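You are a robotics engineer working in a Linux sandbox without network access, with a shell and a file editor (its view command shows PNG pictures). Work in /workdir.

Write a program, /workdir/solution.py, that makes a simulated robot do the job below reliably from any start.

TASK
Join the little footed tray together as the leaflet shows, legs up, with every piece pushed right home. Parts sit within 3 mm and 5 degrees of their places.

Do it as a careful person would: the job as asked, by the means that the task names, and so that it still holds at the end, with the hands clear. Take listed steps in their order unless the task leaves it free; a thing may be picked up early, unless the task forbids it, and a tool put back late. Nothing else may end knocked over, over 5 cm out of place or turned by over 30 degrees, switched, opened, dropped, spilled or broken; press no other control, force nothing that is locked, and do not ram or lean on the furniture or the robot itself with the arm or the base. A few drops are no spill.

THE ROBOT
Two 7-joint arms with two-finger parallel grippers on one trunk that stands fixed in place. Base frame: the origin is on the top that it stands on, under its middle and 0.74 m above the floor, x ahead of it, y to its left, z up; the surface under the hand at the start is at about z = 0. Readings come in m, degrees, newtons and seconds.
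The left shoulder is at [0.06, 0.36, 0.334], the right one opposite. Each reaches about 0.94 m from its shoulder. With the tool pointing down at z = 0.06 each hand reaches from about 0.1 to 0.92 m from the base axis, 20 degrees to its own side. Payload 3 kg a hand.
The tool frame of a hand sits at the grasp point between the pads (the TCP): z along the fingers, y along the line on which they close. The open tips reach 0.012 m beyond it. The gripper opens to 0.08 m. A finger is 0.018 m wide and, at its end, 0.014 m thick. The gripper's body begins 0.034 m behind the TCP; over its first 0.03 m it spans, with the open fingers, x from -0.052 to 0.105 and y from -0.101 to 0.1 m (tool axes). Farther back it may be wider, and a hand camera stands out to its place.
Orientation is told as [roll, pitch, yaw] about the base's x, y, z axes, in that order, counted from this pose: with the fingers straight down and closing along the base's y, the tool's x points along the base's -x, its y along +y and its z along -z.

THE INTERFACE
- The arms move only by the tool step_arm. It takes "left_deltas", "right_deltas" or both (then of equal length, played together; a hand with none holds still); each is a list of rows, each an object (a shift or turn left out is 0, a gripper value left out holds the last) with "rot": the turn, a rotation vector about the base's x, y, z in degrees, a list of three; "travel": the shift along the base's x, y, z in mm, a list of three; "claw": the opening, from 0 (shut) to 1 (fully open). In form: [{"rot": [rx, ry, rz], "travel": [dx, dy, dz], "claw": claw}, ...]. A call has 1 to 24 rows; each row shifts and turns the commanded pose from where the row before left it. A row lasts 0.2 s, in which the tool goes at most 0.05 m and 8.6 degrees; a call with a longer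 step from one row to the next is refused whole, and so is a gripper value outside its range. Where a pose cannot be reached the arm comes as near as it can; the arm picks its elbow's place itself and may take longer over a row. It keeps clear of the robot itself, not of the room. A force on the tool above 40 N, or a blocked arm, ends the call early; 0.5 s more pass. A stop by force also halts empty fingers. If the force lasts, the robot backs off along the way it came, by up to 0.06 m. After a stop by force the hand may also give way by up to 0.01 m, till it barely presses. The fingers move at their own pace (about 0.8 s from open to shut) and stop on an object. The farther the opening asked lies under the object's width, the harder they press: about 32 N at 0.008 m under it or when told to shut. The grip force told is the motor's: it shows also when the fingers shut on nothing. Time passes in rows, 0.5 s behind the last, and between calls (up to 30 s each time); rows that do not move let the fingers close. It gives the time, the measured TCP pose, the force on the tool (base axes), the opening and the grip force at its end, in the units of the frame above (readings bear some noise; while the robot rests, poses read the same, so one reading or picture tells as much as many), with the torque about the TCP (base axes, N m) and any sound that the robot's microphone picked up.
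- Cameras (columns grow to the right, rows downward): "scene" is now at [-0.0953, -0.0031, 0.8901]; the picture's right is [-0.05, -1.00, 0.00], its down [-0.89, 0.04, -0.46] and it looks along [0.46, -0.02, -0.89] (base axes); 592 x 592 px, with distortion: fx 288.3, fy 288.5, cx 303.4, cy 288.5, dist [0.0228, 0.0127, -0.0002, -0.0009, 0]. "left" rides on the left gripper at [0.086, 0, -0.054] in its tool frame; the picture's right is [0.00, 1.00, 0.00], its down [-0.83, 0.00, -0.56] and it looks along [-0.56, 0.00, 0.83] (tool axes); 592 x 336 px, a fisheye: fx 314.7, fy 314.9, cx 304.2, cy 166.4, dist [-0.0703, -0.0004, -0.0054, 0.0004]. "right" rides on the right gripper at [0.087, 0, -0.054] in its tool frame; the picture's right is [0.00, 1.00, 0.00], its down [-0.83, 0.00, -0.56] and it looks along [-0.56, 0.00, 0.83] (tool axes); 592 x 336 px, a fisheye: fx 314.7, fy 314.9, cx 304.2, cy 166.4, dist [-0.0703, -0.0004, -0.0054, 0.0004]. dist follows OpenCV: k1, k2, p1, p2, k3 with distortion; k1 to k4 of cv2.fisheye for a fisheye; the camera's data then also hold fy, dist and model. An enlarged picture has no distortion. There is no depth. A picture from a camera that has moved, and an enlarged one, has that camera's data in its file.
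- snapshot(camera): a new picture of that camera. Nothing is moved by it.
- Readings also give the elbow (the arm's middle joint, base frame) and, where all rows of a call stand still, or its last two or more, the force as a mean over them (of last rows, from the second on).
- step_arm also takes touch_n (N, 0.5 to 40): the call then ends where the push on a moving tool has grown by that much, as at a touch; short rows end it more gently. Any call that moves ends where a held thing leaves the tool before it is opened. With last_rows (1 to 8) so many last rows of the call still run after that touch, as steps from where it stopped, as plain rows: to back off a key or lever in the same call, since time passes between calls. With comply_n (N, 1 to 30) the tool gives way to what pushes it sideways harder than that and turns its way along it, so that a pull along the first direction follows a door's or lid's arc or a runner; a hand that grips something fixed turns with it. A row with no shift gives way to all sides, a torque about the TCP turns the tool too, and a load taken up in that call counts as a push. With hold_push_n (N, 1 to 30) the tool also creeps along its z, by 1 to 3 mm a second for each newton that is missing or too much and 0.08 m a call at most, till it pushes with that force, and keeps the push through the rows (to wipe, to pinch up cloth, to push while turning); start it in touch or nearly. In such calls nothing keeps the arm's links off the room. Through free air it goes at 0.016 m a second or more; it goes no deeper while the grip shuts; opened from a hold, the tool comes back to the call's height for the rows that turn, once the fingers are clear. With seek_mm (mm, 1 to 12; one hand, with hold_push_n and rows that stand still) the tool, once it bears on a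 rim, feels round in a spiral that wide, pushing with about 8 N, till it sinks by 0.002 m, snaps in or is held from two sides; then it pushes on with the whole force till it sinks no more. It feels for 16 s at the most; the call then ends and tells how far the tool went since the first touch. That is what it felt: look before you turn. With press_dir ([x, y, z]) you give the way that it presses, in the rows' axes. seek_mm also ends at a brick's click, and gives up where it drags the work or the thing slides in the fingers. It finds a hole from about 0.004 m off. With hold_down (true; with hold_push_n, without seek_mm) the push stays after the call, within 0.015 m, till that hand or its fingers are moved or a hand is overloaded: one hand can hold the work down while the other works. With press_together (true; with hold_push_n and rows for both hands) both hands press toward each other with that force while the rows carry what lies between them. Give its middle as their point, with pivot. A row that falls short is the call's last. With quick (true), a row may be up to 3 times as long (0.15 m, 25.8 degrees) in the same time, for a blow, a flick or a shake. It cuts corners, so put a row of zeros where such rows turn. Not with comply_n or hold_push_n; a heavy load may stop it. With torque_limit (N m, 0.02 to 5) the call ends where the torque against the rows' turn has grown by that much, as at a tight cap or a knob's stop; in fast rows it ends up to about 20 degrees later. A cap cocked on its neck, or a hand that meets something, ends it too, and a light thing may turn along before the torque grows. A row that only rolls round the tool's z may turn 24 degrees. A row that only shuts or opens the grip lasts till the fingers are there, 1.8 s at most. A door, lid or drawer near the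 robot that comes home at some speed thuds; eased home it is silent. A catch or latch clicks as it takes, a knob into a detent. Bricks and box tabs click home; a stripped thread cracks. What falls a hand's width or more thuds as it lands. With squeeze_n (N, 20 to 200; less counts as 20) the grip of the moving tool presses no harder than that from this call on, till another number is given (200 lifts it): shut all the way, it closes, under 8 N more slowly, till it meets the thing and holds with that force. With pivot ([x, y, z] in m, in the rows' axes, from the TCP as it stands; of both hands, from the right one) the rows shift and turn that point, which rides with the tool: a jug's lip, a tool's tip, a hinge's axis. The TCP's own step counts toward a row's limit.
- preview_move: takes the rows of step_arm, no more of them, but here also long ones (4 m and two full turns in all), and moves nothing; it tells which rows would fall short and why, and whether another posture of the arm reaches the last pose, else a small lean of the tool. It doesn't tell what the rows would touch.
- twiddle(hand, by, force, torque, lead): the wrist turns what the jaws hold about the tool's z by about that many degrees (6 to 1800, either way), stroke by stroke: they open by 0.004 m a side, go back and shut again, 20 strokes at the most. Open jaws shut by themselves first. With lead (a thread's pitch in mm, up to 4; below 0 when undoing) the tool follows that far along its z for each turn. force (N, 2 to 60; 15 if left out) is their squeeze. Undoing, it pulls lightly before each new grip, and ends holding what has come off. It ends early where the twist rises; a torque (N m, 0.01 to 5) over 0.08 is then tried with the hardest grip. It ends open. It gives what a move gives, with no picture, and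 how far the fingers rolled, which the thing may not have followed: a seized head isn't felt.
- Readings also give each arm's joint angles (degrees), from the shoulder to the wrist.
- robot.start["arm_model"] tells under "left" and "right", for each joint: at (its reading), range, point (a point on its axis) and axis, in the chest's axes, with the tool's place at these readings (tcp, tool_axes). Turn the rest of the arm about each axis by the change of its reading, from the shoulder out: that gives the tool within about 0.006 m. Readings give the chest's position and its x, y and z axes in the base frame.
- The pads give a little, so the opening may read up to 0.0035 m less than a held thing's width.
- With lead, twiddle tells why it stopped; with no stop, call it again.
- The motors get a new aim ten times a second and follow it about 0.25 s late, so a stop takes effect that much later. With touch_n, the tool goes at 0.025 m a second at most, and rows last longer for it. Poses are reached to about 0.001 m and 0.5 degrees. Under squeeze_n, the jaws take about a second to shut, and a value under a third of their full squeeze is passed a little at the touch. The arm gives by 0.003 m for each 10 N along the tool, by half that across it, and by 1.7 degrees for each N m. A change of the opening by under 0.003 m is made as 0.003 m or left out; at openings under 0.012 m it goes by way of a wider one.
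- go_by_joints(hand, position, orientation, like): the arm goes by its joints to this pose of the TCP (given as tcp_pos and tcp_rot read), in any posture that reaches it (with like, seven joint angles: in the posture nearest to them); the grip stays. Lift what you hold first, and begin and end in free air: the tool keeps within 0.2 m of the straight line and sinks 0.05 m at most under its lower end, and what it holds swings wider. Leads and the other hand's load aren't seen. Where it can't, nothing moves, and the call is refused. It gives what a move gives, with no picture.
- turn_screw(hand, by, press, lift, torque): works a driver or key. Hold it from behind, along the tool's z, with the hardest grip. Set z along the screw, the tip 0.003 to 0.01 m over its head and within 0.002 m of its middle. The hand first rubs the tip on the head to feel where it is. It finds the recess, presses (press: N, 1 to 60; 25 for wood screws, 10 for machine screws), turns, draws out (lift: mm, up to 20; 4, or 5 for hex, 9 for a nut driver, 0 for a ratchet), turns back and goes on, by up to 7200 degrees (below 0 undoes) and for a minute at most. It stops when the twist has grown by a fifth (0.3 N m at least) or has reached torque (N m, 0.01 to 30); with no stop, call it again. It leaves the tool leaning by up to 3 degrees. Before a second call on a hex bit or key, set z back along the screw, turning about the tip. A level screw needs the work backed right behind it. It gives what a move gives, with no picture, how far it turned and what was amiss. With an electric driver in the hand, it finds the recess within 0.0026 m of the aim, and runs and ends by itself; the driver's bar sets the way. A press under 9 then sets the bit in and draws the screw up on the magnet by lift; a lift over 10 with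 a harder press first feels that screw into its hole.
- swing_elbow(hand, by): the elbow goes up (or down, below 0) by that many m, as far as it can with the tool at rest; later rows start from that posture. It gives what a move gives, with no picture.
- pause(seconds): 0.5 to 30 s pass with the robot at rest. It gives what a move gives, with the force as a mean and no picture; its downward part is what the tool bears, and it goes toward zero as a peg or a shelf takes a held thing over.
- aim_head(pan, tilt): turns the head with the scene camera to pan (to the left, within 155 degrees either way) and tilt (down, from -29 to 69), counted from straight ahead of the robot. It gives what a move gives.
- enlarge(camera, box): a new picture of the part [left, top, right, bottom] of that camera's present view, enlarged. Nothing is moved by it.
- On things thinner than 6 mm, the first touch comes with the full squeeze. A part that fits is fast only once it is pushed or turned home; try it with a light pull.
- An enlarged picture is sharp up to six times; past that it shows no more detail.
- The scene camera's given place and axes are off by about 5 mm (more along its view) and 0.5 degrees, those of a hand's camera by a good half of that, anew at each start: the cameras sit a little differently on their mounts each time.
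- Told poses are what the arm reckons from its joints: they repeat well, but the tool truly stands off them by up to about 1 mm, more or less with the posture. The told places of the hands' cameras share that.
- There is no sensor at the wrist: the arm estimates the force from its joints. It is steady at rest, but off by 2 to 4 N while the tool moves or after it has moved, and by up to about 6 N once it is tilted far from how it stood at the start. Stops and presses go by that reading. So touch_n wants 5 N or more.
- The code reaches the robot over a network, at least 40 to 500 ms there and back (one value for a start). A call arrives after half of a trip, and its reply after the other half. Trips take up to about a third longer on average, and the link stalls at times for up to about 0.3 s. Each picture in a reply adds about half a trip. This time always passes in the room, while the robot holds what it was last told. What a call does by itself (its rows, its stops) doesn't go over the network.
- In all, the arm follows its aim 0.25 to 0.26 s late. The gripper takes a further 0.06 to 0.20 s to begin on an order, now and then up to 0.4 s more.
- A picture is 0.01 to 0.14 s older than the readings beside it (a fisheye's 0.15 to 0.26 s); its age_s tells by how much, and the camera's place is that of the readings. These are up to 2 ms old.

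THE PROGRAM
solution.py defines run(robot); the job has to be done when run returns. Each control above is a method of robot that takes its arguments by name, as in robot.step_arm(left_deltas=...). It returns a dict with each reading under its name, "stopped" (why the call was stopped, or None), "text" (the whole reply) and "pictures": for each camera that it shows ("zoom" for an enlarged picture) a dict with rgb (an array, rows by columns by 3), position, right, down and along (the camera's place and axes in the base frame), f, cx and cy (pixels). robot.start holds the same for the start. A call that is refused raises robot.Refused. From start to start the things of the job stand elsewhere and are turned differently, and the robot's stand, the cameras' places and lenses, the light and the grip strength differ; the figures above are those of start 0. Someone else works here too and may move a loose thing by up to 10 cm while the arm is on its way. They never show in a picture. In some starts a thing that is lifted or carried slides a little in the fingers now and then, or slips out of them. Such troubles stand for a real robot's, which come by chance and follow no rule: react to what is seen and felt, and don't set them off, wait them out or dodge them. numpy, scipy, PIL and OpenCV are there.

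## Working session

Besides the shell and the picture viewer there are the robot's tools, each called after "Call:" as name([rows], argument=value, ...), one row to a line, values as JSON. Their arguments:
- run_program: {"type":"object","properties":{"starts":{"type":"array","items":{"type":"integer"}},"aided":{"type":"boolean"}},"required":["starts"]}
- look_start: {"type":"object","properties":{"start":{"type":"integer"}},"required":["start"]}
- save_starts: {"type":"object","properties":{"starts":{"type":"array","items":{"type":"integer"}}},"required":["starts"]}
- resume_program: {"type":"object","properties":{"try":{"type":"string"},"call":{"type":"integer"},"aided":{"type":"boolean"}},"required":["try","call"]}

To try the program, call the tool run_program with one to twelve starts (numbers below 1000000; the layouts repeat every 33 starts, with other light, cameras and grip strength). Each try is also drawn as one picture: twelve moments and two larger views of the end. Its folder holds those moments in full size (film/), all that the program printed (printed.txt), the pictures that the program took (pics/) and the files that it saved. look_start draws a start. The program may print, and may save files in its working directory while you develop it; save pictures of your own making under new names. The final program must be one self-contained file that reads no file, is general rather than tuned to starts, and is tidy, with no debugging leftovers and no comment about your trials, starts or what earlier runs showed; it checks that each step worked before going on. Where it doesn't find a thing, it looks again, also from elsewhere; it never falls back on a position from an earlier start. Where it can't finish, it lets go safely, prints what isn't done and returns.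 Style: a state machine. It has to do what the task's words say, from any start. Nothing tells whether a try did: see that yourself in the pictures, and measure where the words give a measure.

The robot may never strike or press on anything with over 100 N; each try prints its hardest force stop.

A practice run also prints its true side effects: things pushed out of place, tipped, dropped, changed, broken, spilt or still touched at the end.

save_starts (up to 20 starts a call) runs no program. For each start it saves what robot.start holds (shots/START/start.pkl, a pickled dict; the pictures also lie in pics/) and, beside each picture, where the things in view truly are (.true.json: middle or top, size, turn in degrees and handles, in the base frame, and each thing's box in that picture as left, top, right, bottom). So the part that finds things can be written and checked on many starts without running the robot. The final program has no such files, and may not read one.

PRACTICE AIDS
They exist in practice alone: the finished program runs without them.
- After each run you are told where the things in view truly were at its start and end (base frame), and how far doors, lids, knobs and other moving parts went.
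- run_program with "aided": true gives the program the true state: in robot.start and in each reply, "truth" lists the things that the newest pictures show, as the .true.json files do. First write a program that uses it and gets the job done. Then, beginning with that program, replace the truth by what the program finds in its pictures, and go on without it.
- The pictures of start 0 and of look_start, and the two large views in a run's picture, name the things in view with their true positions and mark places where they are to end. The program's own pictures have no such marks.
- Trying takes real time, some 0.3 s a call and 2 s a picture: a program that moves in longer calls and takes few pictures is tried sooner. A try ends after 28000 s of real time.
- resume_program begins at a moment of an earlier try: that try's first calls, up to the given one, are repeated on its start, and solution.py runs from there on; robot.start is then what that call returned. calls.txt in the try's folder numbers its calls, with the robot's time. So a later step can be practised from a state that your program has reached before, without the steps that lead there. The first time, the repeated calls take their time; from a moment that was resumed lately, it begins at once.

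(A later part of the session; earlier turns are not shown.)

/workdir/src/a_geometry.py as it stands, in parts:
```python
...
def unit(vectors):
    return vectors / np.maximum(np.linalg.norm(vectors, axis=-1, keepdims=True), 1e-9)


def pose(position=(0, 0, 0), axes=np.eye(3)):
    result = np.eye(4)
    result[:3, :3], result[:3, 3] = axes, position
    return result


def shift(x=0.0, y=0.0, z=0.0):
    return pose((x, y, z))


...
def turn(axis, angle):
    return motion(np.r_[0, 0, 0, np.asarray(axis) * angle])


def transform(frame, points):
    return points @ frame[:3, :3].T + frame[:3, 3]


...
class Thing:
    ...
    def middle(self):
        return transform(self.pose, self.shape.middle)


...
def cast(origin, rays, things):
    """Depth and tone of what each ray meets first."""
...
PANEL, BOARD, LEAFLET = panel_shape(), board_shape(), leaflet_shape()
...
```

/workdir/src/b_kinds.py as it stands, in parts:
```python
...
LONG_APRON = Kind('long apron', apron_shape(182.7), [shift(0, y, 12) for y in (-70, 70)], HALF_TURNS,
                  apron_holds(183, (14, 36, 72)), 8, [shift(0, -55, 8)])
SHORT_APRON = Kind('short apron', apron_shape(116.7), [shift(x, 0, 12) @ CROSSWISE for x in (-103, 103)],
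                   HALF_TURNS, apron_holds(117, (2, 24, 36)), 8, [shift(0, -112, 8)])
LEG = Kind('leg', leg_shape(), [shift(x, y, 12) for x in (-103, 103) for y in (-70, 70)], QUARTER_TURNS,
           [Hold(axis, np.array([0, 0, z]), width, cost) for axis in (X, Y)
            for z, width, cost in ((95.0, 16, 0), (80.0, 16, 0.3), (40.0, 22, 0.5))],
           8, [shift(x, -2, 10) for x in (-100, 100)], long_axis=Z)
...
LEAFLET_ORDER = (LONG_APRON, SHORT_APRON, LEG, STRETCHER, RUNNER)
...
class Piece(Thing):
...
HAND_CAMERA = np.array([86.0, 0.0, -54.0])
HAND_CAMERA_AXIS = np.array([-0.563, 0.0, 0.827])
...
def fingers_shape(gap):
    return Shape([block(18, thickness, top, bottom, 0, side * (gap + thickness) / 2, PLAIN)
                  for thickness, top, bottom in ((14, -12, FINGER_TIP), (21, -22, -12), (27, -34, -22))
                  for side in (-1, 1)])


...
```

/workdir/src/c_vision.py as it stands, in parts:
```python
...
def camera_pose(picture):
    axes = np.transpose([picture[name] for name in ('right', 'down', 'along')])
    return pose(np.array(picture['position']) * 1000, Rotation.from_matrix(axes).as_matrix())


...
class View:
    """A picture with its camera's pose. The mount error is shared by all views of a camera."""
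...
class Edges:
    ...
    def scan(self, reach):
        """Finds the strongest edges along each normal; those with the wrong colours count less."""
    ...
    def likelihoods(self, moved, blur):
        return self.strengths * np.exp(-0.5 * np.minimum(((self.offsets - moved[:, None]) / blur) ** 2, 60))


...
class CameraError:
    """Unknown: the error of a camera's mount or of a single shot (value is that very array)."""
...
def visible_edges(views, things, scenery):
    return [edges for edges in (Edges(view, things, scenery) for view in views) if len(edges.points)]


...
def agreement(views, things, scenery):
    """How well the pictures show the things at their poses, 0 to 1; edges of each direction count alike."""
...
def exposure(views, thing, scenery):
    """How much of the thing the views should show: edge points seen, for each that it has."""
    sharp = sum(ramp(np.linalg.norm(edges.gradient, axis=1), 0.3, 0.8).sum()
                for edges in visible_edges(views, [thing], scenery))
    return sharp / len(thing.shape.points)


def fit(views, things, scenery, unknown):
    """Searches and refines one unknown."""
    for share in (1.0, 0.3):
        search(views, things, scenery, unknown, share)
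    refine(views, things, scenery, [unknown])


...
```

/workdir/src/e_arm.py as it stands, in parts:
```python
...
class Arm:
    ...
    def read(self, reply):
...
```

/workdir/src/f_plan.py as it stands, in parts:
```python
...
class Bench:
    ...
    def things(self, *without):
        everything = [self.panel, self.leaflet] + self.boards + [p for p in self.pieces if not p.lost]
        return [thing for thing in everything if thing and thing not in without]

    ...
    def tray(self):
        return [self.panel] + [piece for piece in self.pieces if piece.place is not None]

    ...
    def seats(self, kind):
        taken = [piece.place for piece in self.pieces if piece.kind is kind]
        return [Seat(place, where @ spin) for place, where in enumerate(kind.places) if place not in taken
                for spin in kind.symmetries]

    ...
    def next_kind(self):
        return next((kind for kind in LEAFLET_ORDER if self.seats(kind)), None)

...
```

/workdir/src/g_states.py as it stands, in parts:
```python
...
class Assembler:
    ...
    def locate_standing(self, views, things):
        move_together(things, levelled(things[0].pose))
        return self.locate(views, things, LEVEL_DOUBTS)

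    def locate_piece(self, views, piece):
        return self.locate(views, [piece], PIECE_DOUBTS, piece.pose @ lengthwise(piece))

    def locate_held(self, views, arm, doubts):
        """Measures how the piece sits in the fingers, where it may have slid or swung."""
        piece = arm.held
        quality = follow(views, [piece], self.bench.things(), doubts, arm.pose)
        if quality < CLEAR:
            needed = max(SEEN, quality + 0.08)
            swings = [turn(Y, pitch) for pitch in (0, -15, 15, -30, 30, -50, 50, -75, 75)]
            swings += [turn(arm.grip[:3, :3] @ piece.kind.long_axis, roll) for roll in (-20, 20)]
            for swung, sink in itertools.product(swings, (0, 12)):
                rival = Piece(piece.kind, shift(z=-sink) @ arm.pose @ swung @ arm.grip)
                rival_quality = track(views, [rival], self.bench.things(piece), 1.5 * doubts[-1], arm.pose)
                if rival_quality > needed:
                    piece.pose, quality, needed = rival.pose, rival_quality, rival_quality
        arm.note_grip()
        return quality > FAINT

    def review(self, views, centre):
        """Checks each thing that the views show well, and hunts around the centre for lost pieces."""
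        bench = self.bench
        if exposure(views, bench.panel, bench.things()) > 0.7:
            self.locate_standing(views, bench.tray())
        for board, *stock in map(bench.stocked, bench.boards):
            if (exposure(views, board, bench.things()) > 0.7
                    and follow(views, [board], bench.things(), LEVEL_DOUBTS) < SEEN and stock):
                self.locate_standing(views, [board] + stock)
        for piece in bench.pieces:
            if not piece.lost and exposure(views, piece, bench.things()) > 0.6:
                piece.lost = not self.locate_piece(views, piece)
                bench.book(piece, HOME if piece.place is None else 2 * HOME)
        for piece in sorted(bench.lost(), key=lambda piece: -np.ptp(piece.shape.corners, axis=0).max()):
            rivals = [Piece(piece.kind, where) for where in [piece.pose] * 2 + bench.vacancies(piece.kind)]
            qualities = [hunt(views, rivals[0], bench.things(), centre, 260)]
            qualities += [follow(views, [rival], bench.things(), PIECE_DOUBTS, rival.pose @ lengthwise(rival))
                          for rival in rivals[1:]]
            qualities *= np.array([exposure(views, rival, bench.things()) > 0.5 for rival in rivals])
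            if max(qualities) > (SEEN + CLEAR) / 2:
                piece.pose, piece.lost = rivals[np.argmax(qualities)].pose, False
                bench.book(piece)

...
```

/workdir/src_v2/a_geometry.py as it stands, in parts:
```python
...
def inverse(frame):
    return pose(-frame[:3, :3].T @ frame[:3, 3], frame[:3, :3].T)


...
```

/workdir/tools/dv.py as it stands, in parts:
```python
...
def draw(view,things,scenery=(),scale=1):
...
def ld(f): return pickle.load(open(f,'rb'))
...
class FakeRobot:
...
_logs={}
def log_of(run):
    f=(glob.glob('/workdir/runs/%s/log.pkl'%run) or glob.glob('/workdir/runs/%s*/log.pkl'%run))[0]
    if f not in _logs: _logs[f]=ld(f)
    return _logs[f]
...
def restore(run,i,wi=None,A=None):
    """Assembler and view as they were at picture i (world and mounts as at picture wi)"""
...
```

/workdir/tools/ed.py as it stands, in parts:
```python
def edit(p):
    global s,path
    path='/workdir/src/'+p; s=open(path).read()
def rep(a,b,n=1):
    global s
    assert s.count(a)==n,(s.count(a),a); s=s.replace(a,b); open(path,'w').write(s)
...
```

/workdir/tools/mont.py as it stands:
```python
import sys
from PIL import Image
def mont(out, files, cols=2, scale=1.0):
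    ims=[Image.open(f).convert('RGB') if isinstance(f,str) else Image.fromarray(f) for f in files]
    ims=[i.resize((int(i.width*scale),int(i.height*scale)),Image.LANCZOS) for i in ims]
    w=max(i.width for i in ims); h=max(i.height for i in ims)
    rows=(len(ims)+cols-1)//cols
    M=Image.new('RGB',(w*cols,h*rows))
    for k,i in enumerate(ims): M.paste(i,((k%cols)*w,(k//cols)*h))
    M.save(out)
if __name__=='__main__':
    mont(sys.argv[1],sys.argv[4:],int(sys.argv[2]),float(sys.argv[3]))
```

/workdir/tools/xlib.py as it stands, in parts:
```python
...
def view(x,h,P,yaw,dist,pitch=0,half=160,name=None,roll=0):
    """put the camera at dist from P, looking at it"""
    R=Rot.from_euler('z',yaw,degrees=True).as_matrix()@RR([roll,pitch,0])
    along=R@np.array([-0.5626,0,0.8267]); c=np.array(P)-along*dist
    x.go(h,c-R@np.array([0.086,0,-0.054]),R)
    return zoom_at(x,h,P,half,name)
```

View /workdir/runs/050_start114/film.png

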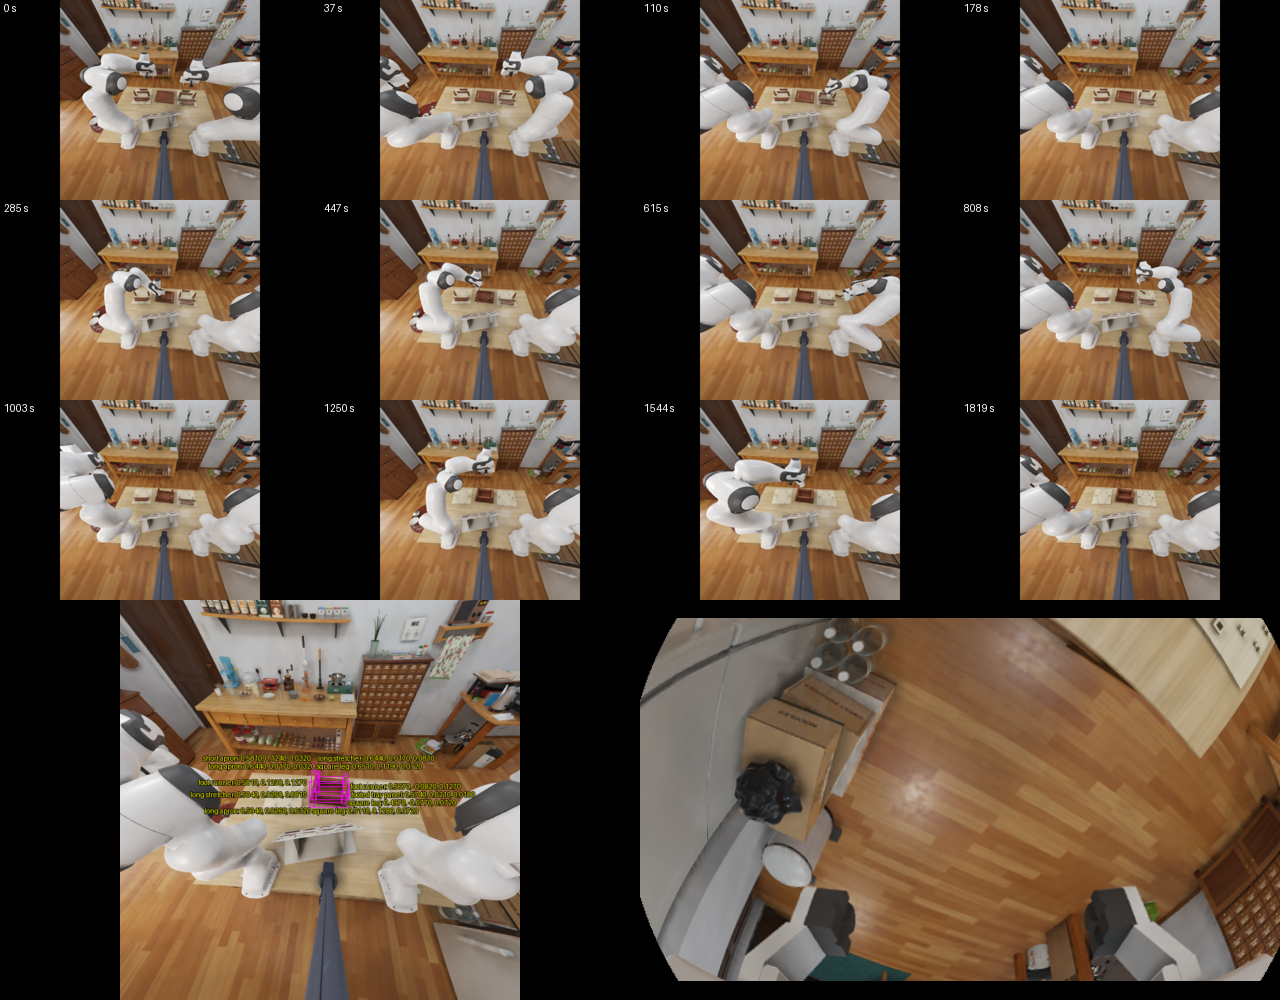

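```bash
cd /workdir/runs/050_start114/pics && python ../../../tools/mont.py /tmp/m114.png 3 0.8 722_zoom.png 726_zoom.png 730_zoom.png 741_zoom.png 745_zoom.png 749_zoom.png; cd /workdir; cat src/c_vision.py
```

```text
# ---------------------------------------------------------------------------------------------
# Pictures, and fitting the models to them
# ---------------------------------------------------------------------------------------------

# Agreements of a fitted thing with the pictures: enough to keep believing in a pose, enough to
# take up a new one, and enough to look no further.
FAINT, SEEN, CLEAR = 0.33, 0.45, 0.58
MOUNT_DOUBT = np.array([4, 4, 5, 0.5, 0.5, 0.5])  # of a camera's told pose, in its own axes
SHOT_DOUBT = np.array([0.5, 0.5, 0.5, 0.07, 0.07, 0.07])  # what differs from picture to picture


def camera_pose(picture):
    axes = np.transpose([picture[name] for name in ('right', 'down', 'along')])
    return pose(np.array(picture['position']) * 1000, Rotation.from_matrix(axes).as_matrix())


def undistorted(picture):
    """The picture as a pinhole camera would take it: colours, valid pixels, focal length, centre."""
    rgb, focal = picture['rgb'], picture['f']
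    centre = np.array([picture['cx'], picture['cy']])
    size, valid = np.array(rgb.shape[1::-1]), np.ones(rgb.shape[:2], np.uint8)
    if picture.get('model') not in ('fisheye', 'radial'):
        return rgb, valid, focal, centre
    fisheye = picture['model'] == 'fisheye'
    border = np.array([90, 24]) * fisheye
    lens = np.array([[focal, 0, centre[0]], [0, picture['fy'], centre[1]], [0, 0, 1]])
    centre = centre + border
    pinhole = np.array([[focal, 0, centre[0]], [0, focal, centre[1]], [0, 0, 1]])
    make_maps = cv2.fisheye.initUndistortRectifyMap if fisheye else cv2.initUndistortRectifyMap
    maps = make_maps(lens, np.array(picture['dist'], float), np.eye(3), pinhole,
                     tuple(int(n) for n in size + 2 * border), cv2.CV_32FC1)
    rgb = cv2.remap(rgb, *maps, cv2.INTER_CUBIC, borderMode=cv2.BORDER_REPLICATE)
    return rgb, cv2.remap(valid, *maps, cv2.INTER_NEAREST), focal, centre


class View:
    """A picture with its camera's pose. The mount error is shared by all views of a camera."""

    def __init__(self, picture, mount_error, screens=()):
        rgb, valid, self.focal, self.centre = undistorted(picture)
        self.told = camera_pose(picture)
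        self.mount_error, self.shot_error = mount_error, np.zeros(6)
        self.screens = list(screens)  # parts of the robot that hide things
        self.valid = cv2.erode(valid, np.ones((7, 7), np.uint8), borderValue=0).astype(np.float32)
        rgb = rgb.astype(np.float32)
        redness = np.log(cv2.GaussianBlur(rgb, (0, 0), 0.8) + 12) @ np.float32([1, -1.6, 0.6])
        counts, steps = np.histogram(redness, 22, (-0.14, 0.08))
        self.image = np.dstack([rgb, redness - np.float32(steps[counts.argmax()] + 0.005)])

    @property
    def pose(self):
        return self.told @ motion(self.mount_error + self.shot_error)

    def project(self, points):
        local = transform(inverse(self.pose), points)
        return local[..., :2] / np.maximum(local[..., 2:], 1) * self.focal + self.centre

    def rays(self, pixels):
        local = np.c_[(pixels - self.centre) / self.focal, np.ones(len(pixels))]
        return unit(local) @ self.pose[:3, :3].T


def lookup(image, pixels, border=cv2.BORDER_CONSTANT):
    """The image's values at an array (rows, columns, 2) of pixel positions."""
    if not pixels.size:
        return np.zeros(pixels.shape[:2] + image.shape[2:])
    return cv2.remap(image, pixels.astype(np.float32), None, cv2.INTER_LINEAR, borderMode=border)


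class Edges:
    """The edge points of some things that a view can see, and the picture's edges near each."""

    PEAKS = 8

    def __init__(self, view, things, scenery):
        self.view, self.things = view, things
        points = np.concatenate([transform(t.pose, t.shape.points) for t in things])
        tangents = np.concatenate([t.shape.tangents @ t.pose[:3, :3].T for t in things])
        owners = np.concatenate([np.full(len(t.shape.points), n) for n, t in enumerate(things)])
        slacks = np.array([t.shape.slack for t in things])[owners]
        solids = things + [t for t in scenery if t not in things] + view.screens
        eye = view.pose[:3, 3]
        ranges, rays = np.linalg.norm(points - eye, axis=1), unit(points - eye)
        across = np.cross(rays, tangents)
        seen = (lookup(view.valid, view.project(points)[None])[0] > 0.99) & (rays @ view.pose[:3, 2] > 0.3)
        seen &= (np.linalg.norm(across, axis=1) > 0.2) & (points[:, 2] > -3)
        seen[seen] = cast(eye, rays[seen], solids)[0] > (ranges - slacks)[seen]
        self.points, self.tangents, self.owners = points[seen], tangents[seen], owners[seen]
        across = unit(across[seen])
        self.pixels = view.project(self.points)
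        along = unit(view.project(self.points + 0.1 * self.tangents) - self.pixels)
        normal = along[:, ::-1] * [1, -1]
        scale = ((view.project(self.points + 0.1 * across) - self.pixels) * normal).sum(1, keepdims=True) * 10
        stride = np.hypot(1, 0.25 * scale)  # a pixel, or more where rounded corners show up close
        self.along, self.normal = along * stride, normal * stride
        self.gradient = across * scale / stride  # strides along the normal for each mm of shift
        self.tones = [cast(eye, view.rays(self.pixels + side * self.normal), solids)[1] for side in (-2, 2)]
        self.offsets = self.strengths = None

    def jacobian(self, frame):
        """Strides that each point moves along its normal for a twist about the given frame."""
        moments = np.radians(np.cross(self.points - frame[:3, 3], self.gradient))
        return np.c_[self.gradient @ frame[:3, :3], moments @ frame[:3, :3]]

    def scan(self, reach):
        """Finds the strongest edges along each normal; those with the wrong colours count less."""
        steps = np.arange(-int(reach) - 4, int(reach) + 4.1, 0.5)
        line = self.pixels[:, None] + self.normal[:, None] * steps[:, None]
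        profile = np.mean([lookup(self.view.image, line + side * self.along[:, None], cv2.BORDER_REPLICATE)
                           for side in (-2, -1, 0, 1, 2)], 0)
        rgb, redness = profile[..., :3], profile[..., 3]
        slope = np.linalg.norm(rgb[:, 7:-4] - rgb[:, 4:-7], axis=2)
        slope = (slope[:, 1:] + slope[:, :-1]) / 2
        left, middle, right = slope[:, :-2], slope[:, 1:-1], slope[:, 2:]
        offsets = steps[7:-7] + 0.25 * (left - right) / np.minimum(left - 2 * middle + right, -1e-6)
        contrast = middle / (rgb[:, 7:-7].mean(2) + 40)
        strengths = contrast ** 2 / (contrast ** 2 + 0.13 ** 2) * (middle > left) * (middle >= right)
        before, after = redness[:, 2:-12], redness[:, 12:-2]
        first, second = (tone[:, None] for tone in self.tones)
        fitting = np.select(
            [np.abs(first - second) == 1, np.maximum(first, second) == RED, first + second == PLAIN],
            [ramp((before - after) * (first - second), -0.03, 0.08), ramp(np.maximum(before, after), 0.03, 0.14),
             1 - ramp(np.maximum(before, after), 0.08, 0.2)], 1.0)
        strengths = strengths * (0.12 + 0.88 * fitting)
        best = np.argsort(-strengths, axis=1)[:, :self.PEAKS]
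        self.offsets, self.strengths = (np.take_along_axis(a, best, 1) for a in (offsets, strengths))

    def likelihoods(self, moved, blur):
        return self.strengths * np.exp(-0.5 * np.minimum(((self.offsets - moved[:, None]) / blur) ** 2, 60))


class Shifting:
    """Unknown: a rigid motion of some things, with its doubt along and about the frame's axes."""

    def __init__(self, things, doubt, frame=None):
        self.things, self.doubt, self.value = things, np.array(doubt, float), np.zeros(6)
        self.frame = shift(*things[0].middle) if frame is None else frame

    def jacobian(self, edges):
        moved = np.array([thing in self.things for thing in edges.things])[edges.owners]
        return edges.jacobian(self.frame) * moved[:, None] if moved.any() else None

    def advance(self, step):
        change = self.frame @ motion(step) @ inverse(self.frame)
        for thing in self.things:
            thing.pose = change @ thing.pose
        self.frame, self.value = change @ self.frame, self.value + step


class CameraError:
    """Unknown: the error of a camera's mount or of a single shot (value is that very array)."""

    def __init__(self, value, doubt):
        self.value, self.doubt = value, np.array(doubt, float)

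    def jacobian(self, edges):
        view = edges.view
        return -edges.jacobian(view.pose) if self.value is view.mount_error or self.value is view.shot_error else None

    def advance(self, step):
        self.value += step


def climb(score, starts, steps, rounds, rng):
    """Random hill climbing from many starts at once; gives the results, best first."""
    for number in range(rounds):
        noise = rng.normal(size=(len(starts), 12, 6)) * steps * 0.82 ** number
        noise *= rng.random(noise.shape) < 0.6
        noise[:, 0] = 0
        trials = starts[:, None] + noise
        scores = score(trials.reshape(-1, 6)).reshape(len(starts), -1)
        starts = trials[np.arange(len(starts)), scores.argmax(1)]
    return starts[np.argsort(-scores.max(1))]


def visible_edges(views, things, scenery):
    return [edges for edges in (Edges(view, things, scenery) for view in views) if len(edges.points)]


def search(views, things, scenery, unknown, share):
    """Finds the best value of one unknown within a share of its doubt."""
    rng, spread, terms = np.random.default_rng(0), unknown.doubt * share, []
    for edges in visible_edges(views, things, scenery):
        jacobian = unknown.jacobian(edges)
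        if jacobian is None:
            continue
        reach = int(np.clip(2.5 * np.percentile(np.linalg.norm(jacobian * spread, axis=1), 85), 4, 70))
        edges.scan(reach)
        chosen = rng.permutation(len(jacobian))[:350]
        table = np.transpose([edges.likelihoods(np.full(len(jacobian), step), max(1, reach / 16)).max(1)
                              for step in range(-reach, reach + 1)])
        terms.append((jacobian[chosen], np.pad(table[chosen], ((0, 0), (1, 1))), reach))
    if not terms:
        return

    def score(steps):
        total = sum(table[np.arange(len(table)), np.clip(steps @ jacobian.T + reach + 1.5, 0, 2 * reach + 2)
                          .astype(int)].mean(1) for jacobian, table, reach in terms)
        return total / len(terms) - 0.004 * (((steps + unknown.value) / unknown.doubt) ** 2).sum(1)

    starts = np.r_[np.zeros((1, 6)), rng.normal(size=(2500, 6)) * spread * rng.uniform(0.2, 1.3, (2500, 1))]
    starts = starts[np.argsort(-score(starts))[:24]]
    unknown.advance(climb(score, starts, spread * 0.4, 14, rng)[0])


def refine(views, things, scenery, unknowns, blurs=(1.5, 0.8)):
    """Adjusts all the unknowns together, each edge point drawn to the picture's edges near it."""
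    stiffness = np.concatenate([unknown.doubt for unknown in unknowns]) ** -2.0
    for blur in blurs:
        terms = []
        for edges in visible_edges(views, things, scenery):
            edges.scan(3 * blur + 1)
            parts = [(n, unknown.jacobian(edges)) for n, unknown in enumerate(unknowns)]
            parts = [(np.arange(6) + 6 * n, jacobian) for n, jacobian in parts if jacobian is not None]
            if parts:
                terms.append((edges, np.concatenate([p[0] for p in parts]), np.hstack([p[1] for p in parts])))
        values, step = np.concatenate([unknown.value for unknown in unknowns]), np.zeros(len(stiffness))
        for width in np.linspace(blur, 0.6 * blur, 6):
            matrix, vector = np.diag(stiffness), -stiffness * values
            for edges, columns, jacobian in terms:
                shares = edges.likelihoods(jacobian @ step[columns], width)
                shares /= shares.sum(1, keepdims=True) + 0.25
                matrix[np.ix_(columns, columns)] += jacobian.T * shares.sum(1) @ jacobian
                vector[columns] += jacobian.T @ (shares * edges.offsets).sum(1)
            step = np.linalg.solve(matrix, vector)
        for unknown, part in zip(unknowns, step.reshape(-1, 6)):
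            unknown.advance(part)


def agreement(views, things, scenery):
    """How well the pictures show the things at their poses, 0 to 1; edges of each direction count alike."""
    matches, directions = [], []
    for edges in visible_edges(views, things, scenery):
        edges.scan(3)
        matches.append(edges.likelihoods(np.zeros(len(edges.points)), 1.1).max(1))
        directions.append(np.abs(edges.tangents @ things[0].pose[:3, :3]).argmax(1))
    if not matches:
        return 0.0
    matches, directions = np.concatenate(matches), np.concatenate(directions)
    counts, sums = np.bincount(directions, minlength=3), np.bincount(directions, matches, 3)
    weights = np.minimum(counts, 15 * len(views))
    return float(weights @ (sums / np.maximum(counts, 1)) / max(weights.sum(), 15))


def exposure(views, thing, scenery):
    """How much of the thing the views should show: edge points seen, for each that it has."""
    sharp = sum(ramp(np.linalg.norm(edges.gradient, axis=1), 0.3, 0.8).sum()
                for edges in visible_edges(views, [thing], scenery))
    return sharp / len(thing.shape.points)


def fit(views, things, scenery, unknown):
    """Searches and refines one unknown."""
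    for share in (1.0, 0.3):
        search(views, things, scenery, unknown, share)
    refine(views, things, scenery, [unknown])


def track(views, things, scenery, doubt, frame=None):
    """Moves the things together to where the pictures show them; gives their agreement."""
    fit(views, things, scenery, Shifting(things, doubt, frame))
    return agreement(views, things, scenery)


def follow(views, things, scenery, doubts, frame=None):
    """Tracks things that have most likely stayed put: a wider doubt has to fit clearly better."""
    before, results = things[0].pose, []
    for rank, doubt in enumerate(doubts):
        quality = track(views, things, scenery, doubt, frame)
        if rank == 0 or quality > SEEN:
            results.append((quality - 0.06 * rank, quality, things[0].pose))
        move_together(things, before)
    _, quality, where = max(results, key=lambda result: result[0])
    if quality > FAINT:
        move_together(things, where)
    return quality


def adjust(views, things, scenery, mounts):
    """Fits the cameras' mounts and the poses of some standing things to all the views together."""
    for thing in things:
        thing.pose = levelled(thing.pose)
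    for view in views:
        fit([view], things, scenery, CameraError(view.shot_error, (9, 9, 6, 0.6, 0.6, 0.8)))
    unknowns = [CameraError(mount, MOUNT_DOUBT) for mount in mounts]
    unknowns += [CameraError(view.shot_error, SHOT_DOUBT) for view in views]
    unknowns += [Shifting([thing], (30, 30, 0.05, 0.02, 0.02, 5)) for thing in things]
    refine(views, things, scenery, unknowns, (3.0, 2.0, 1.2, 0.8))
```

View /tmp/m114.png

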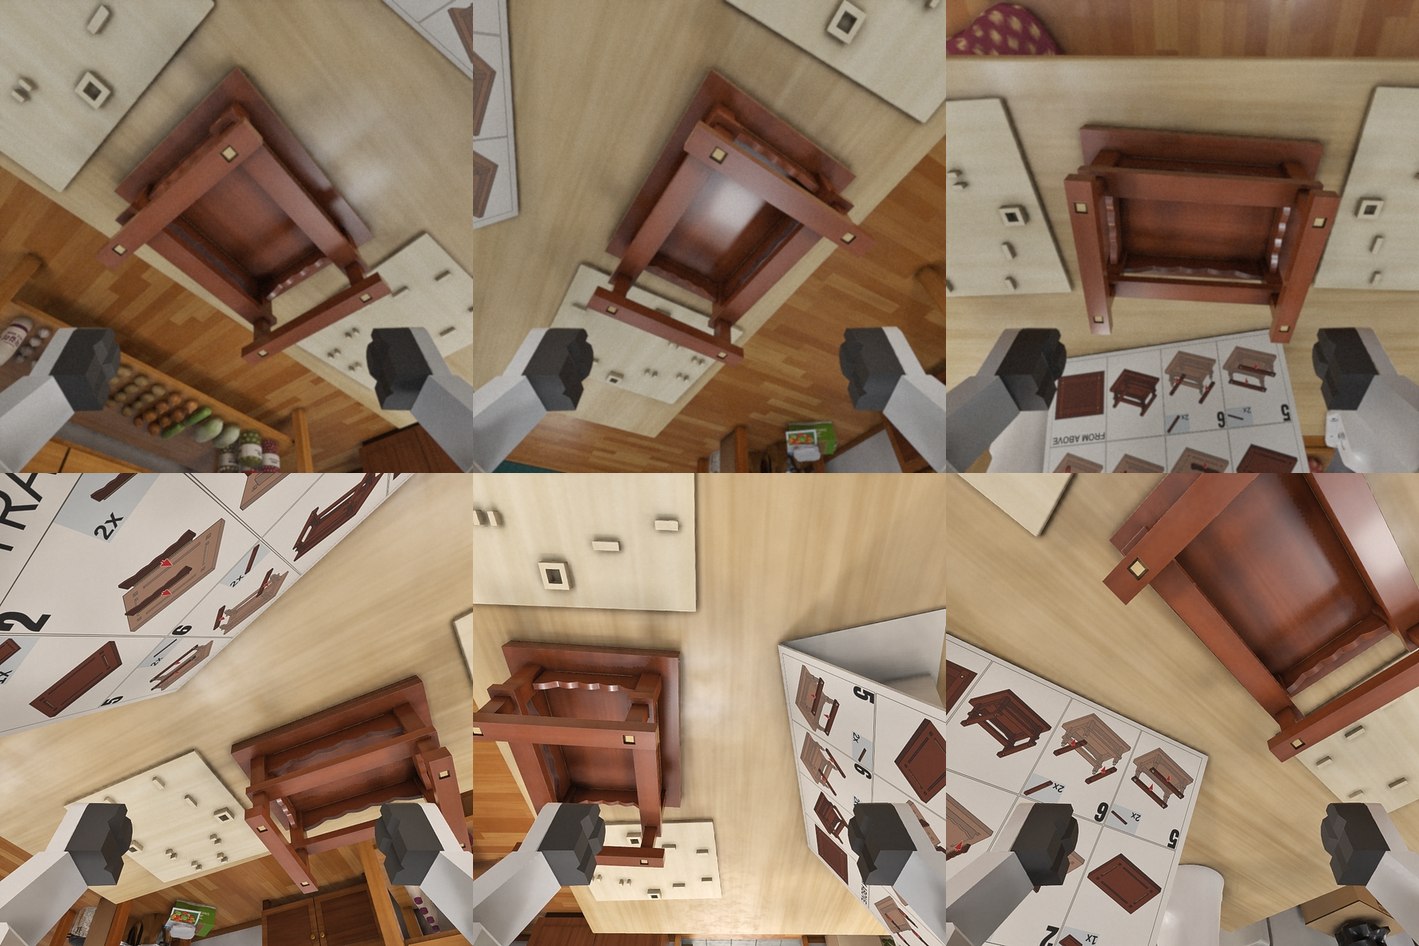

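```bash
cd /workdir && cat tools/dv.py; ls runs/*/log.pkl | wc -l; ls runs/*/log.pkl | tail -40 | tr '\n' ' '; grep -n "def cast" -A28 src/a_geometry.py; grep -n "^def \|^class " src/d_hunt.py
```

```text
# offline helpers: load the program's pieces and draw fits
import glob,pickle,sys,json,time
sys.path.insert(0,'/workdir/tools')
from mont import mont
exec(compile(''.join(open(f).read() for f in sorted(glob.glob('/workdir/src/[a-y]_*.py'))),'main','exec'))
np.set_printoptions(precision=2,suppress=True,linewidth=160)
def draw(view,things,scenery=(),scale=1):
    im=np.clip(view.image[...,:3],0,255).astype(np.uint8).copy()
    if scale!=1: im=cv2.resize(im,None,fx=scale,fy=scale,interpolation=cv2.INTER_CUBIC)
    for e in visible_edges([view],list(things),list(scenery)):
        e.scan(3); m=e.likelihoods(np.zeros(len(e.points)),1.1).max(1)
        for u,k in zip(e.pixels,m):
            u=(u+.5)*scale-.5
            cv2.circle(im,(int(u[0]*16),int(u[1]*16)),16,(0,255,0) if k>.4 else (255,255,0) if k>.15 else (0,120,255),-1,cv2.LINE_AA,4)
    return im
def desc(T):
    return '%s rpy %s'%(T[:3,3].round(1),Rotation.from_matrix(T[:3,:3]).as_euler('xyz',degrees=True).round(2))
def ld(f): return pickle.load(open(f,'rb'))
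def pic(f): return list(ld(f)['pictures'].values())[0]
def tool_of(s,h): return pose(np.array(s[h+'_tcp_pos'])*1000,Rotation.from_euler('xyz',s[h+'_tcp_rot'],degrees=True).as_matrix())@TOOL_DOWN
KINDS={k.name:k for k in LEAFLET_ORDER}
class FakeRobot:
    class Refused(Exception): pass
    def __init__(s,start): s.start=start if "pictures" in start else dict(start,pictures=ld("/workdir/shots/0/start.pkl")["pictures"])
_logs={}
def log_of(run):
    f=(glob.glob('/workdir/runs/%s/log.pkl'%run) or glob.glob('/workdir/runs/%s*/log.pkl'%run))[0]
    if f not in _logs: _logs[f]=ld(f)
    return _logs[f]
def bench_of(world):
    b=Bench()
    for name,T,place,lost,loaded in world:
        if name=='panel': b.panel=Thing(name,PANEL,T.copy())
        elif name=='leaflet': b.leaflet=Thing(name,LEAFLET,T.copy())
        elif name=='board': b.boards.append(Thing(name,LOADED_BOARD if loaded else BOARD,T.copy()))
        else:
            p=Piece(KINDS[name],T.copy()); p.place=place; p.lost=lost; b.pieces.append(p)
    return b
def restore(run,i,wi=None,A=None):
    """Assembler and view as they were at picture i (world and mounts as at picture wi)"""
    L=log_of(run); e=L['pics'][i]; w=L['pics'][i if wi is None else wi]
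    if A is None:
        A=Assembler(FakeRobot(L['start'])); A.bench=bench_of(w['world'])
        for m,x in zip([a.mount_error for a in A.rig.arms]+[A.rig.scene_error],w['mounts']): m[:]=x
    for a,(T,gap,el,held,grip) in zip(A.rig.arms,e['arms']):
        a.pose=a.aim=T; a.gap=gap; a.elbow=el; a.held=A.bench.pieces[held] if grip is not None and held is not None else None; a.grip=grip
    A.rig.picture=lambda *a:e["picture"]; A.rig.call=lambda *a,**k:None
    v=A.rig.scene_view() if e['camera']=='scene' else A.rig.hand_view(A.rig.arms[e["camera"]=="right"])
    return A,v
def show(run,ids,after=0,cols=2,scale=1,out='/workdir/view/a.png',dots=True):
    ims=[]
    for i in ids:
        A,v=restore(run,i,min(i+after,len(log_of(run)['pics'])-1)); ims.append(draw(v,A.bench.things() if dots and A.bench.things() else [TABLE],scale=scale))
    mont(out,ims,cols,1)
87
runs/027_start31/log.pkl runs/028_start36/log.pkl runs/028_start37/log.pkl runs/028_start38/log.pkl runs/028_start39/log.pkl runs/028_start40/log.pkl runs/028_start41/log.pkl runs/028_start42/log.pkl runs/028_start43/log.pkl runs/028_start44/log.pkl runs/028_start45/log.pkl runs/029_start46/log.pkl runs/029_start47/log.pkl runs/029_start48/log.pkl runs/029_start49/log.pkl runs/029_start50/log.pkl runs/029_start51/log.pkl runs/029_start52/log.pkl runs/029_start54/log.pkl runs/029_start56/log.pkl runs/029_start57/log.pkl runs/030_start58/log.pkl runs/030_start59/log.pkl runs/030_start60/log.pkl runs/030_start61/log.pkl runs/030_start62/log.pkl runs/030_start63/log.pkl runs/032_start106/log.pkl runs/035_start64/log.pkl runs/035_start65/log.pkl runs/035_start71/log.pkl runs/035_start72/log.pkl runs/036_start106/log.pkl runs/037_start106/log.pkl runs/038_start73/log.pkl runs/038_start75/log.pkl runs/038_start80/log.pkl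 runs/038_start90/log.pkl runs/039_start113/log.pkl runs/039_start80/log.pkl 179:def cast(origin, rays, things):
180-    """Depth and tone of what each ray meets first."""
181-    depth, tone = np.full(len(rays), np.inf), np.full(len(rays), PLAIN)
182-    for thing in things:
183-        shape = thing.shape
184-        start, local = transform(inverse(thing.pose), origin), rays @ thing.pose[:3, :3]
185-        outer = entry_depths(start, local, shape.bounds[0][None], shape.bounds[1][None])[:, 0]
186-        index = np.flatnonzero(outer < depth)
187-        depths = entry_depths(start, local[index], shape.low, shape.high)
188-        nearer = depths.min(1) < depth[index]
189-        depth[index[nearer]] = depths.min(1)[nearer]
190-        tone[index[nearer]] = shape.tones[depths.argmin(1)[nearer]]
191-    return depth, tone
192-
193-
194-def within(points, things):
195-    """Which of the points lie inside a thing."""
196-    inside = np.zeros(points.shape[:-1], bool)
197-    for thing in things:
198-        shape, local = thing.shape, transform(inverse(thing.pose).astype(points.dtype), points)
199-        near = ((local > shape.bounds[0]) & (local < shape.bounds[1])).all(-1)
200-        inside[near] |= ((local[near, None] > shape.low) & (local[near, None] < shape.high)).all(-1).any(-1)
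201-    return inside
202-
203-
204-def clearance(shape, poses, things):
205-    """The least room between a shape, at any of the poses, and the things (separating axes)."""
206-    least = 100.0
207-    for thing in things:
11:class Clues:
62:def inner_points(shape, count, rng, tone=None):
69:def guesses(views, thing, known, centre, radius, count=12):
123:def lengthwise(thing):
128:def coincide(thing, first, second, distance=8.0, angle=10.0):
135:def hunt(views, thing, known, centre, radius):
```

```bash
cd /workdir && cat > t43.py <<'EOF'
import sys; exec(open('/workdir/tools/dv.py').read())
def unveiled(views, thing, scenery):
    others=[t for t in scenery if t is not thing]
    matches=[np.zeros(0)]
    for edges in visible_edges(views, others, others):
        eye=edges.view.pose[:3,3]; rays=edges.points-eye
        edges.scan(3)
        behind=cast(eye,unit(rays),[thing])[0]<np.linalg.norm(rays,axis=1)-3
        matches.append(edges.likelihoods(np.zeros(len(rays)),1.1).max(1)[behind])
    m=np.concatenate(matches)
    return m.sum()/max(len(m),15),len(m)
out=[]
runs=sorted(glob.glob('/workdir/runs/0[23]*/log.pkl'))[-45:]
for f in runs[int(sys.argv[1])::2]:
    run=f.split('/')[-2]; L=log_of(run); P=L['pics']
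    ids=[i for i,e in enumerate(P) if e['state']=='inspect']
    groups=[]
    for i in ids:
        if groups and groups[-1][-1]==i-1 and len(groups[-1])<3: groups[-1].append(i)
        else: groups.append([i])
    for g in groups[:7]:
        A,v=restore(run,g[0]); views=[v]+[restore(run,i,A=A)[1] for i in g[1:]]
        b=A.bench
        try: A.locate_standing(views,b.tray())
        except Exception as e: continue
        stage=getattr(b.next_kind(),'name','end')
        for p in b.tray()[1:]:
            if exposure(views,p,b.things())>0.6:
                out.append((run,stage,p.name,1,agreement(views,[p],b.things()),*unveiled(views,p,b.things())))
        k=b.next_kind()
        if k:
            for seat in b.seats(k)[::len(k.symmetries)]:
                p=Piece(k,b.panel.pose@seat.goal)
                if exposure(views,p,b.things())>0.6:
                    out.append((run,stage,p.name,0,agreement(views,[p],b.things()),*unveiled(views,p,b.things())))
    _logs.clear()
pickle.dump(out,open('/tmp/unv%s.pkl'%sys.argv[1],'wb'))
EOF
(time timeout 560 python t43.py 0) 2>&1 | tail -5 & (timeout 560 python t43.py 1 2>&1 | tail -5); wait
python - <<'EOF'
import pickle,numpy as np
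o=pickle.load(open('/tmp/unv0.pkl','rb'))+pickle.load(open('/tmp/unv1.pkl','rb'))
np.set_printoptions(precision=2,suppress=True,linewidth=200)
for name in ('long apron','short apron','leg','stretcher','foot runner'):
    for pres in (1,0):
        a=np.array([r[4:] for r in o if r[2]==name and r[3]==pres])
        if len(a): print(name,pres,len(a),'q',np.percentile(a[:,0],[0,2,10,50,90,100]),'u',np.percentile(a[:,1],[0,2,10,50,90,100]),'n',np.percentile(a[:,2],[0,50]),'q-u',np.percentile(a[:,0]-a[:,1],[0,2,10,50,90,98,100]))
for r in sorted([r for r in o if r[3]],key=lambda r:r[4])[:25]: print(r[:3],np.array(r[4:]))
EOF
```

```text
real	5m15.429s
user	5m10.810s
sys	0m1.864s
long apron 1 519 q [0.42 0.5  0.58 0.69 0.76 0.82] u [0.05 0.07 0.11 0.23 0.36 0.5 ] n [30. 98.] q-u [0.12 0.21 0.32 0.46 0.57 0.61 0.65]
long apron 0 63 q [0.07 0.08 0.08 0.12 0.17 0.2 ] u [0.74 0.76 0.8  0.89 0.93 0.94] n [60. 98.] q-u [-0.86 -0.84 -0.82 -0.75 -0.69 -0.63 -0.61]
short apron 1 345 q [0.49 0.52 0.58 0.69 0.77 0.86] u [0.09 0.13 0.17 0.24 0.33 0.49] n [40. 81.] q-u [0.17 0.22 0.3  0.45 0.56 0.6  0.7 ]
short apron 0 114 q [0.1  0.1  0.12 0.16 0.19 0.29] u [0.74 0.76 0.78 0.85 0.92 0.96] n [50. 86.] q-u [-0.79 -0.78 -0.76 -0.7  -0.63 -0.6  -0.54]
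leg 1 364 q [0.11 0.55 0.61 0.68 0.73 0.76] u [0.11 0.14 0.16 0.23 0.31 0.73] n [ 48. 144.] q-u [-0.62  0.33  0.37  0.45  0.52  0.56  0.59]
leg 0 261 q [0.04 0.06 0.07 0.1  0.13 0.16] u [0.55 0.62 0.65 0.74 0.8  0.85] n [ 55. 156.] q-u [-0.75 -0.73 -0.7  -0.63 -0.55 -0.52 -0.4 ]
stretcher 1 86 q [0.62 0.63 0.65 0.73 0.79 0.83] u [0.13 0.13 0.17 0.23 0.3  0.34] n [220. 587.] q-u [0.35 0.37 0.41 0.49 0.58 0.62 0.66]
stretcher 0 82 q [0.14 0.15 0.17 0.21 0.25 0.28] u [0.62 0.64 0.68 0.75 0.8  0.83] n [220. 609.] q-u [-0.62 -0.61 -0.58 -0.54 -0.48 -0.45 -0.43]
foot runner 1 25 q [0.72 0.72 0.75 0.77 0.82 0.85] u [0.05 0.05 0.07 0.09 0.15 0.2 ] n [380. 548.] q-u [0.58 0.59 0.62 0.69 0.74 0.76 0.76]
foot runner 0 59 q [0.04 0.05 0.06 0.11 0.16 0.18] u [0.56 0.59 0.62 0.7  0.75 0.79] n [299. 467.] q-u [-0.66 -0.65 -0.62 -0.58 -0.53 -0.48 -0.47]
('027_start31', 'leg', 'leg') [  0.11   0.72 147.  ]
('026_start31', 'leg', 'leg') [  0.11   0.73 147.  ]
('029_start56', 'stretcher', 'long apron') [  0.42   0.18 100.  ]
('028_start40', 'foot runner', 'long apron') [ 0.42  0.09 33.  ]
('038_start75', 'stretcher', 'long apron') [ 0.44  0.08 40.  ]
('038_start75', 'foot runner', 'long apron') [ 0.45  0.08 40.  ]
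('028_start40', 'end', 'long apron') [ 0.45  0.09 33.  ]
('038_start75', 'end', 'long apron') [ 0.45  0.05 34.  ]
('030_start58', 'end', 'long apron') [ 0.46  0.07 37.  ]
('032_start106', 'end', 'long apron') [ 0.48  0.1  33.  ]
('035_start65', 'foot runner', 'short apron') [ 0.49  0.24 74.  ]
('028_start42', 'leg', 'short apron') [ 0.49  0.15 89.  ]
('035_start65', 'foot runner', 'long apron') [ 0.49  0.21 42.  ]
('038_start90', 'stretcher', 'long apron') [ 0.5   0.11 67.  ]
('029_start49', 'foot runner', 'short apron') [ 0.5   0.29 81.  ]
('028_start37', 'stretcher', 'short apron') [ 0.5  0.2 76. ]
('038_start73', 'end', 'long apron') [ 0.5   0.13 33.  ]
('035_start65', 'foot runner', 'short apron') [ 0.5   0.26 75.  ]
('035_start71', 'end', 'short apron') [ 0.5   0.33 69.  ]
('025_start35', 'stretcher', 'short apron') [ 0.51  0.19 77.  ]
('035_start72', 'stretcher', 'long apron') [ 0.51  0.21 84.  ]
('029_start56', 'stretcher', 'leg') [  0.51   0.17 175.  ]
('029_start49', 'foot runner', 'short apron') [ 0.52  0.31 81.  ]
('035_start72', 'stretcher', 'leg') [  0.52   0.15 130.  ]
('035_start72', 'leg', 'short apron') [ 0.52  0.3  82.  ]
```

```bash
cd /workdir && python - <<'EOF'
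exec(open('tools/ed.py').read())
edit('c_vision.py')
rep('''def exposure(views, thing, scenery):''','''def unveiled(views, thing, scenery):
    """How well the pictures show the edges that the thing would hide if it were there, 0 to 1."""
    others, matches = [other for other in scenery if other is not thing], []
    for edges in visible_edges(views, others, others):
        edges.scan(3)
        eye = edges.view.pose[:3, 3]
        behind = cast(eye, unit(edges.points - eye), [thing])[0] < np.linalg.norm(edges.points - eye, axis=1) - 3
        matches += list(edges.likelihoods(np.zeros(len(behind)), 1.1).max(1)[behind])
    return sum(matches) / max(len(matches), 15)


def exposure(views, thing, scenery):''')
edit('g_states.py')
rep('''    def locate_held(self''','''    def stays_joined(self, views, piece):
        """Whether a joined piece that is hard to make out still shows better than the gap it would leave."""
        scenery = self.bench.things()
        return piece.place is not None and agreement(views, [piece], scenery) > 1.3 * unveiled(views, piece, scenery)

    def locate_held(self''')
rep('''                piece.lost = not self.locate_piece(views, piece)
''','''                piece.lost = not (self.locate_piece(views, piece) or self.stays_joined(views, piece))
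''')
EOF
cat > t44.py <<'EOF'
import sys; exec(open('/workdir/tools/dv.py').read())
from PIL import Image
def view_of(run,n,mount,gap=80):
    j=json.load(open(f'/workdir/runs/{run}/pics/{n:03d}_zoom.json')); j['rgb']=np.array(Image.open(f'/workdir/runs/{run}/pics/{n:03d}_zoom.png').convert('RGB'))
    cam=camera_pose(j); a=HAND_CAMERA_AXIS
    local=pose(HAND_CAMERA,np.c_[Y,np.cross(a,Y),a])
    return View(j,mount,[Thing('f',fingers_shape(gap),cam@inverse(local))])
def case(run,ids,x,y,yaw,have):
    A=Assembler(FakeRobot(ld('/workdir/shots/0/start.pkl'))); b=A.bench
    b.panel=Thing('panel',PANEL,shift(x,y,0)@turn(Z,yaw))
    for k in LEAFLET_ORDER:
        for n,w in enumerate(k.places):
            if have(k,n,transform(b.panel.pose@w,np.zeros(3))): p=Piece(k,b.panel.pose@w); p.place=n; b.pieces.append(p)
    m=np.zeros(6); views=[view_of(run,n,m) for n in ids]
    for v in views: fit([v],b.tray(),b.things(),CameraError(v.shot_error,(6,6,5,.5,.5,.6)))
    for p in b.pieces: print(p.name,p.middle.round(),'exp %.2f q %.2f u %.2f'%(exposure(views,p,b.things()),agreement(views,[p],b.things()),unveiled(views,p,b.things())),A.stays_joined(views,p))
    A.review(views,b.panel.middle); print([(p.name,p.place,p.lost) for p in b.pieces if p.place is None])
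    mont('/tmp/a.png',[draw(v,b.things()) for v in views],3,1)
case('050_start114',(722,726,730),574,21,-94,lambda k,n,p:True)
print()
case('050_start115',(387,391,395),556,29,169,lambda k,n,p:k in (LONG_APRON,SHORT_APRON) or (k is LEG and not (p[0]<556 and p[1]>29)))
print()
case('050_start117',(320,325,329),542,-35,-4,lambda k,n,p:k in (LONG_APRON,SHORT_APRON) or (k is LEG and (p[0]>542)==(p[1]>-35)))
EOF
python t44.py
```

```text
long apron [504.  26.  32.] exp 0.72 q 0.61 u 0.24 True
long apron [644.  16.  32.] exp 1.31 q 0.31 u 0.16 True
short apron [581. 124.  32.] exp 1.48 q 0.69 u 0.19 True
short apron [567. -82.  32.] exp 1.27 q 0.60 u 0.28 True
leg [511. 129.  72.] exp 0.40 q 0.61 u 0.21 True
leg [651. 119.  72.] exp 0.41 q 0.53 u 0.25 True
leg [497. -77.  72.] exp 0.39 q 0.47 u 0.19 True
leg [637. -87.  72.] exp 0.39 q 0.45 u 0.19 True
stretcher [504.  26.  81.] exp 1.27 q 0.61 u 0.17 True
stretcher [644.  16.  81.] exp 1.32 q 0.64 u 0.22 True
foot runner [581. 124. 127.] exp 2.00 q 0.67 u 0.08 True
foot runner [567. -82. 127.] exp 2.00 q 0.67 u 0.09 True
[]

long apron [569.  98.  32.] exp 1.91 q 0.76 u 0.34 True
long apron [543. -40.  32.] exp 1.75 q 0.83 u 0.34 True
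short apron [657.   9.  32.] exp 1.73 q 0.65 u 0.25 True
short apron [455.  49.  32.] exp 1.79 q 0.77 u 0.20 True
leg [670.  78.  72.] exp 1.56 q 0.72 u 0.19 True
leg [644. -59.  72.] exp 1.51 q 0.70 u 0.16 True
leg [442. -20.  72.] exp 1.60 q 0.19 u 0.55 False
[('leg', None, True)]

long apron [ 537. -105.   32.] exp 1.93 q 0.76 u 0.22 True
long apron [547.  35.  32.] exp 1.85 q 0.73 u 0.26 True
short apron [439. -28.  32.] exp 1.86 q 0.74 u 0.19 True
short apron [645. -42.  32.] exp 1.77 q 0.75 u 0.29 True
leg [434. -98.  72.] exp 1.55 q 0.71 u 0.25 True
leg [650.  28.  72.] exp 1.52 q 0.21 u 0.44 False
[('leg', None, True)]
```

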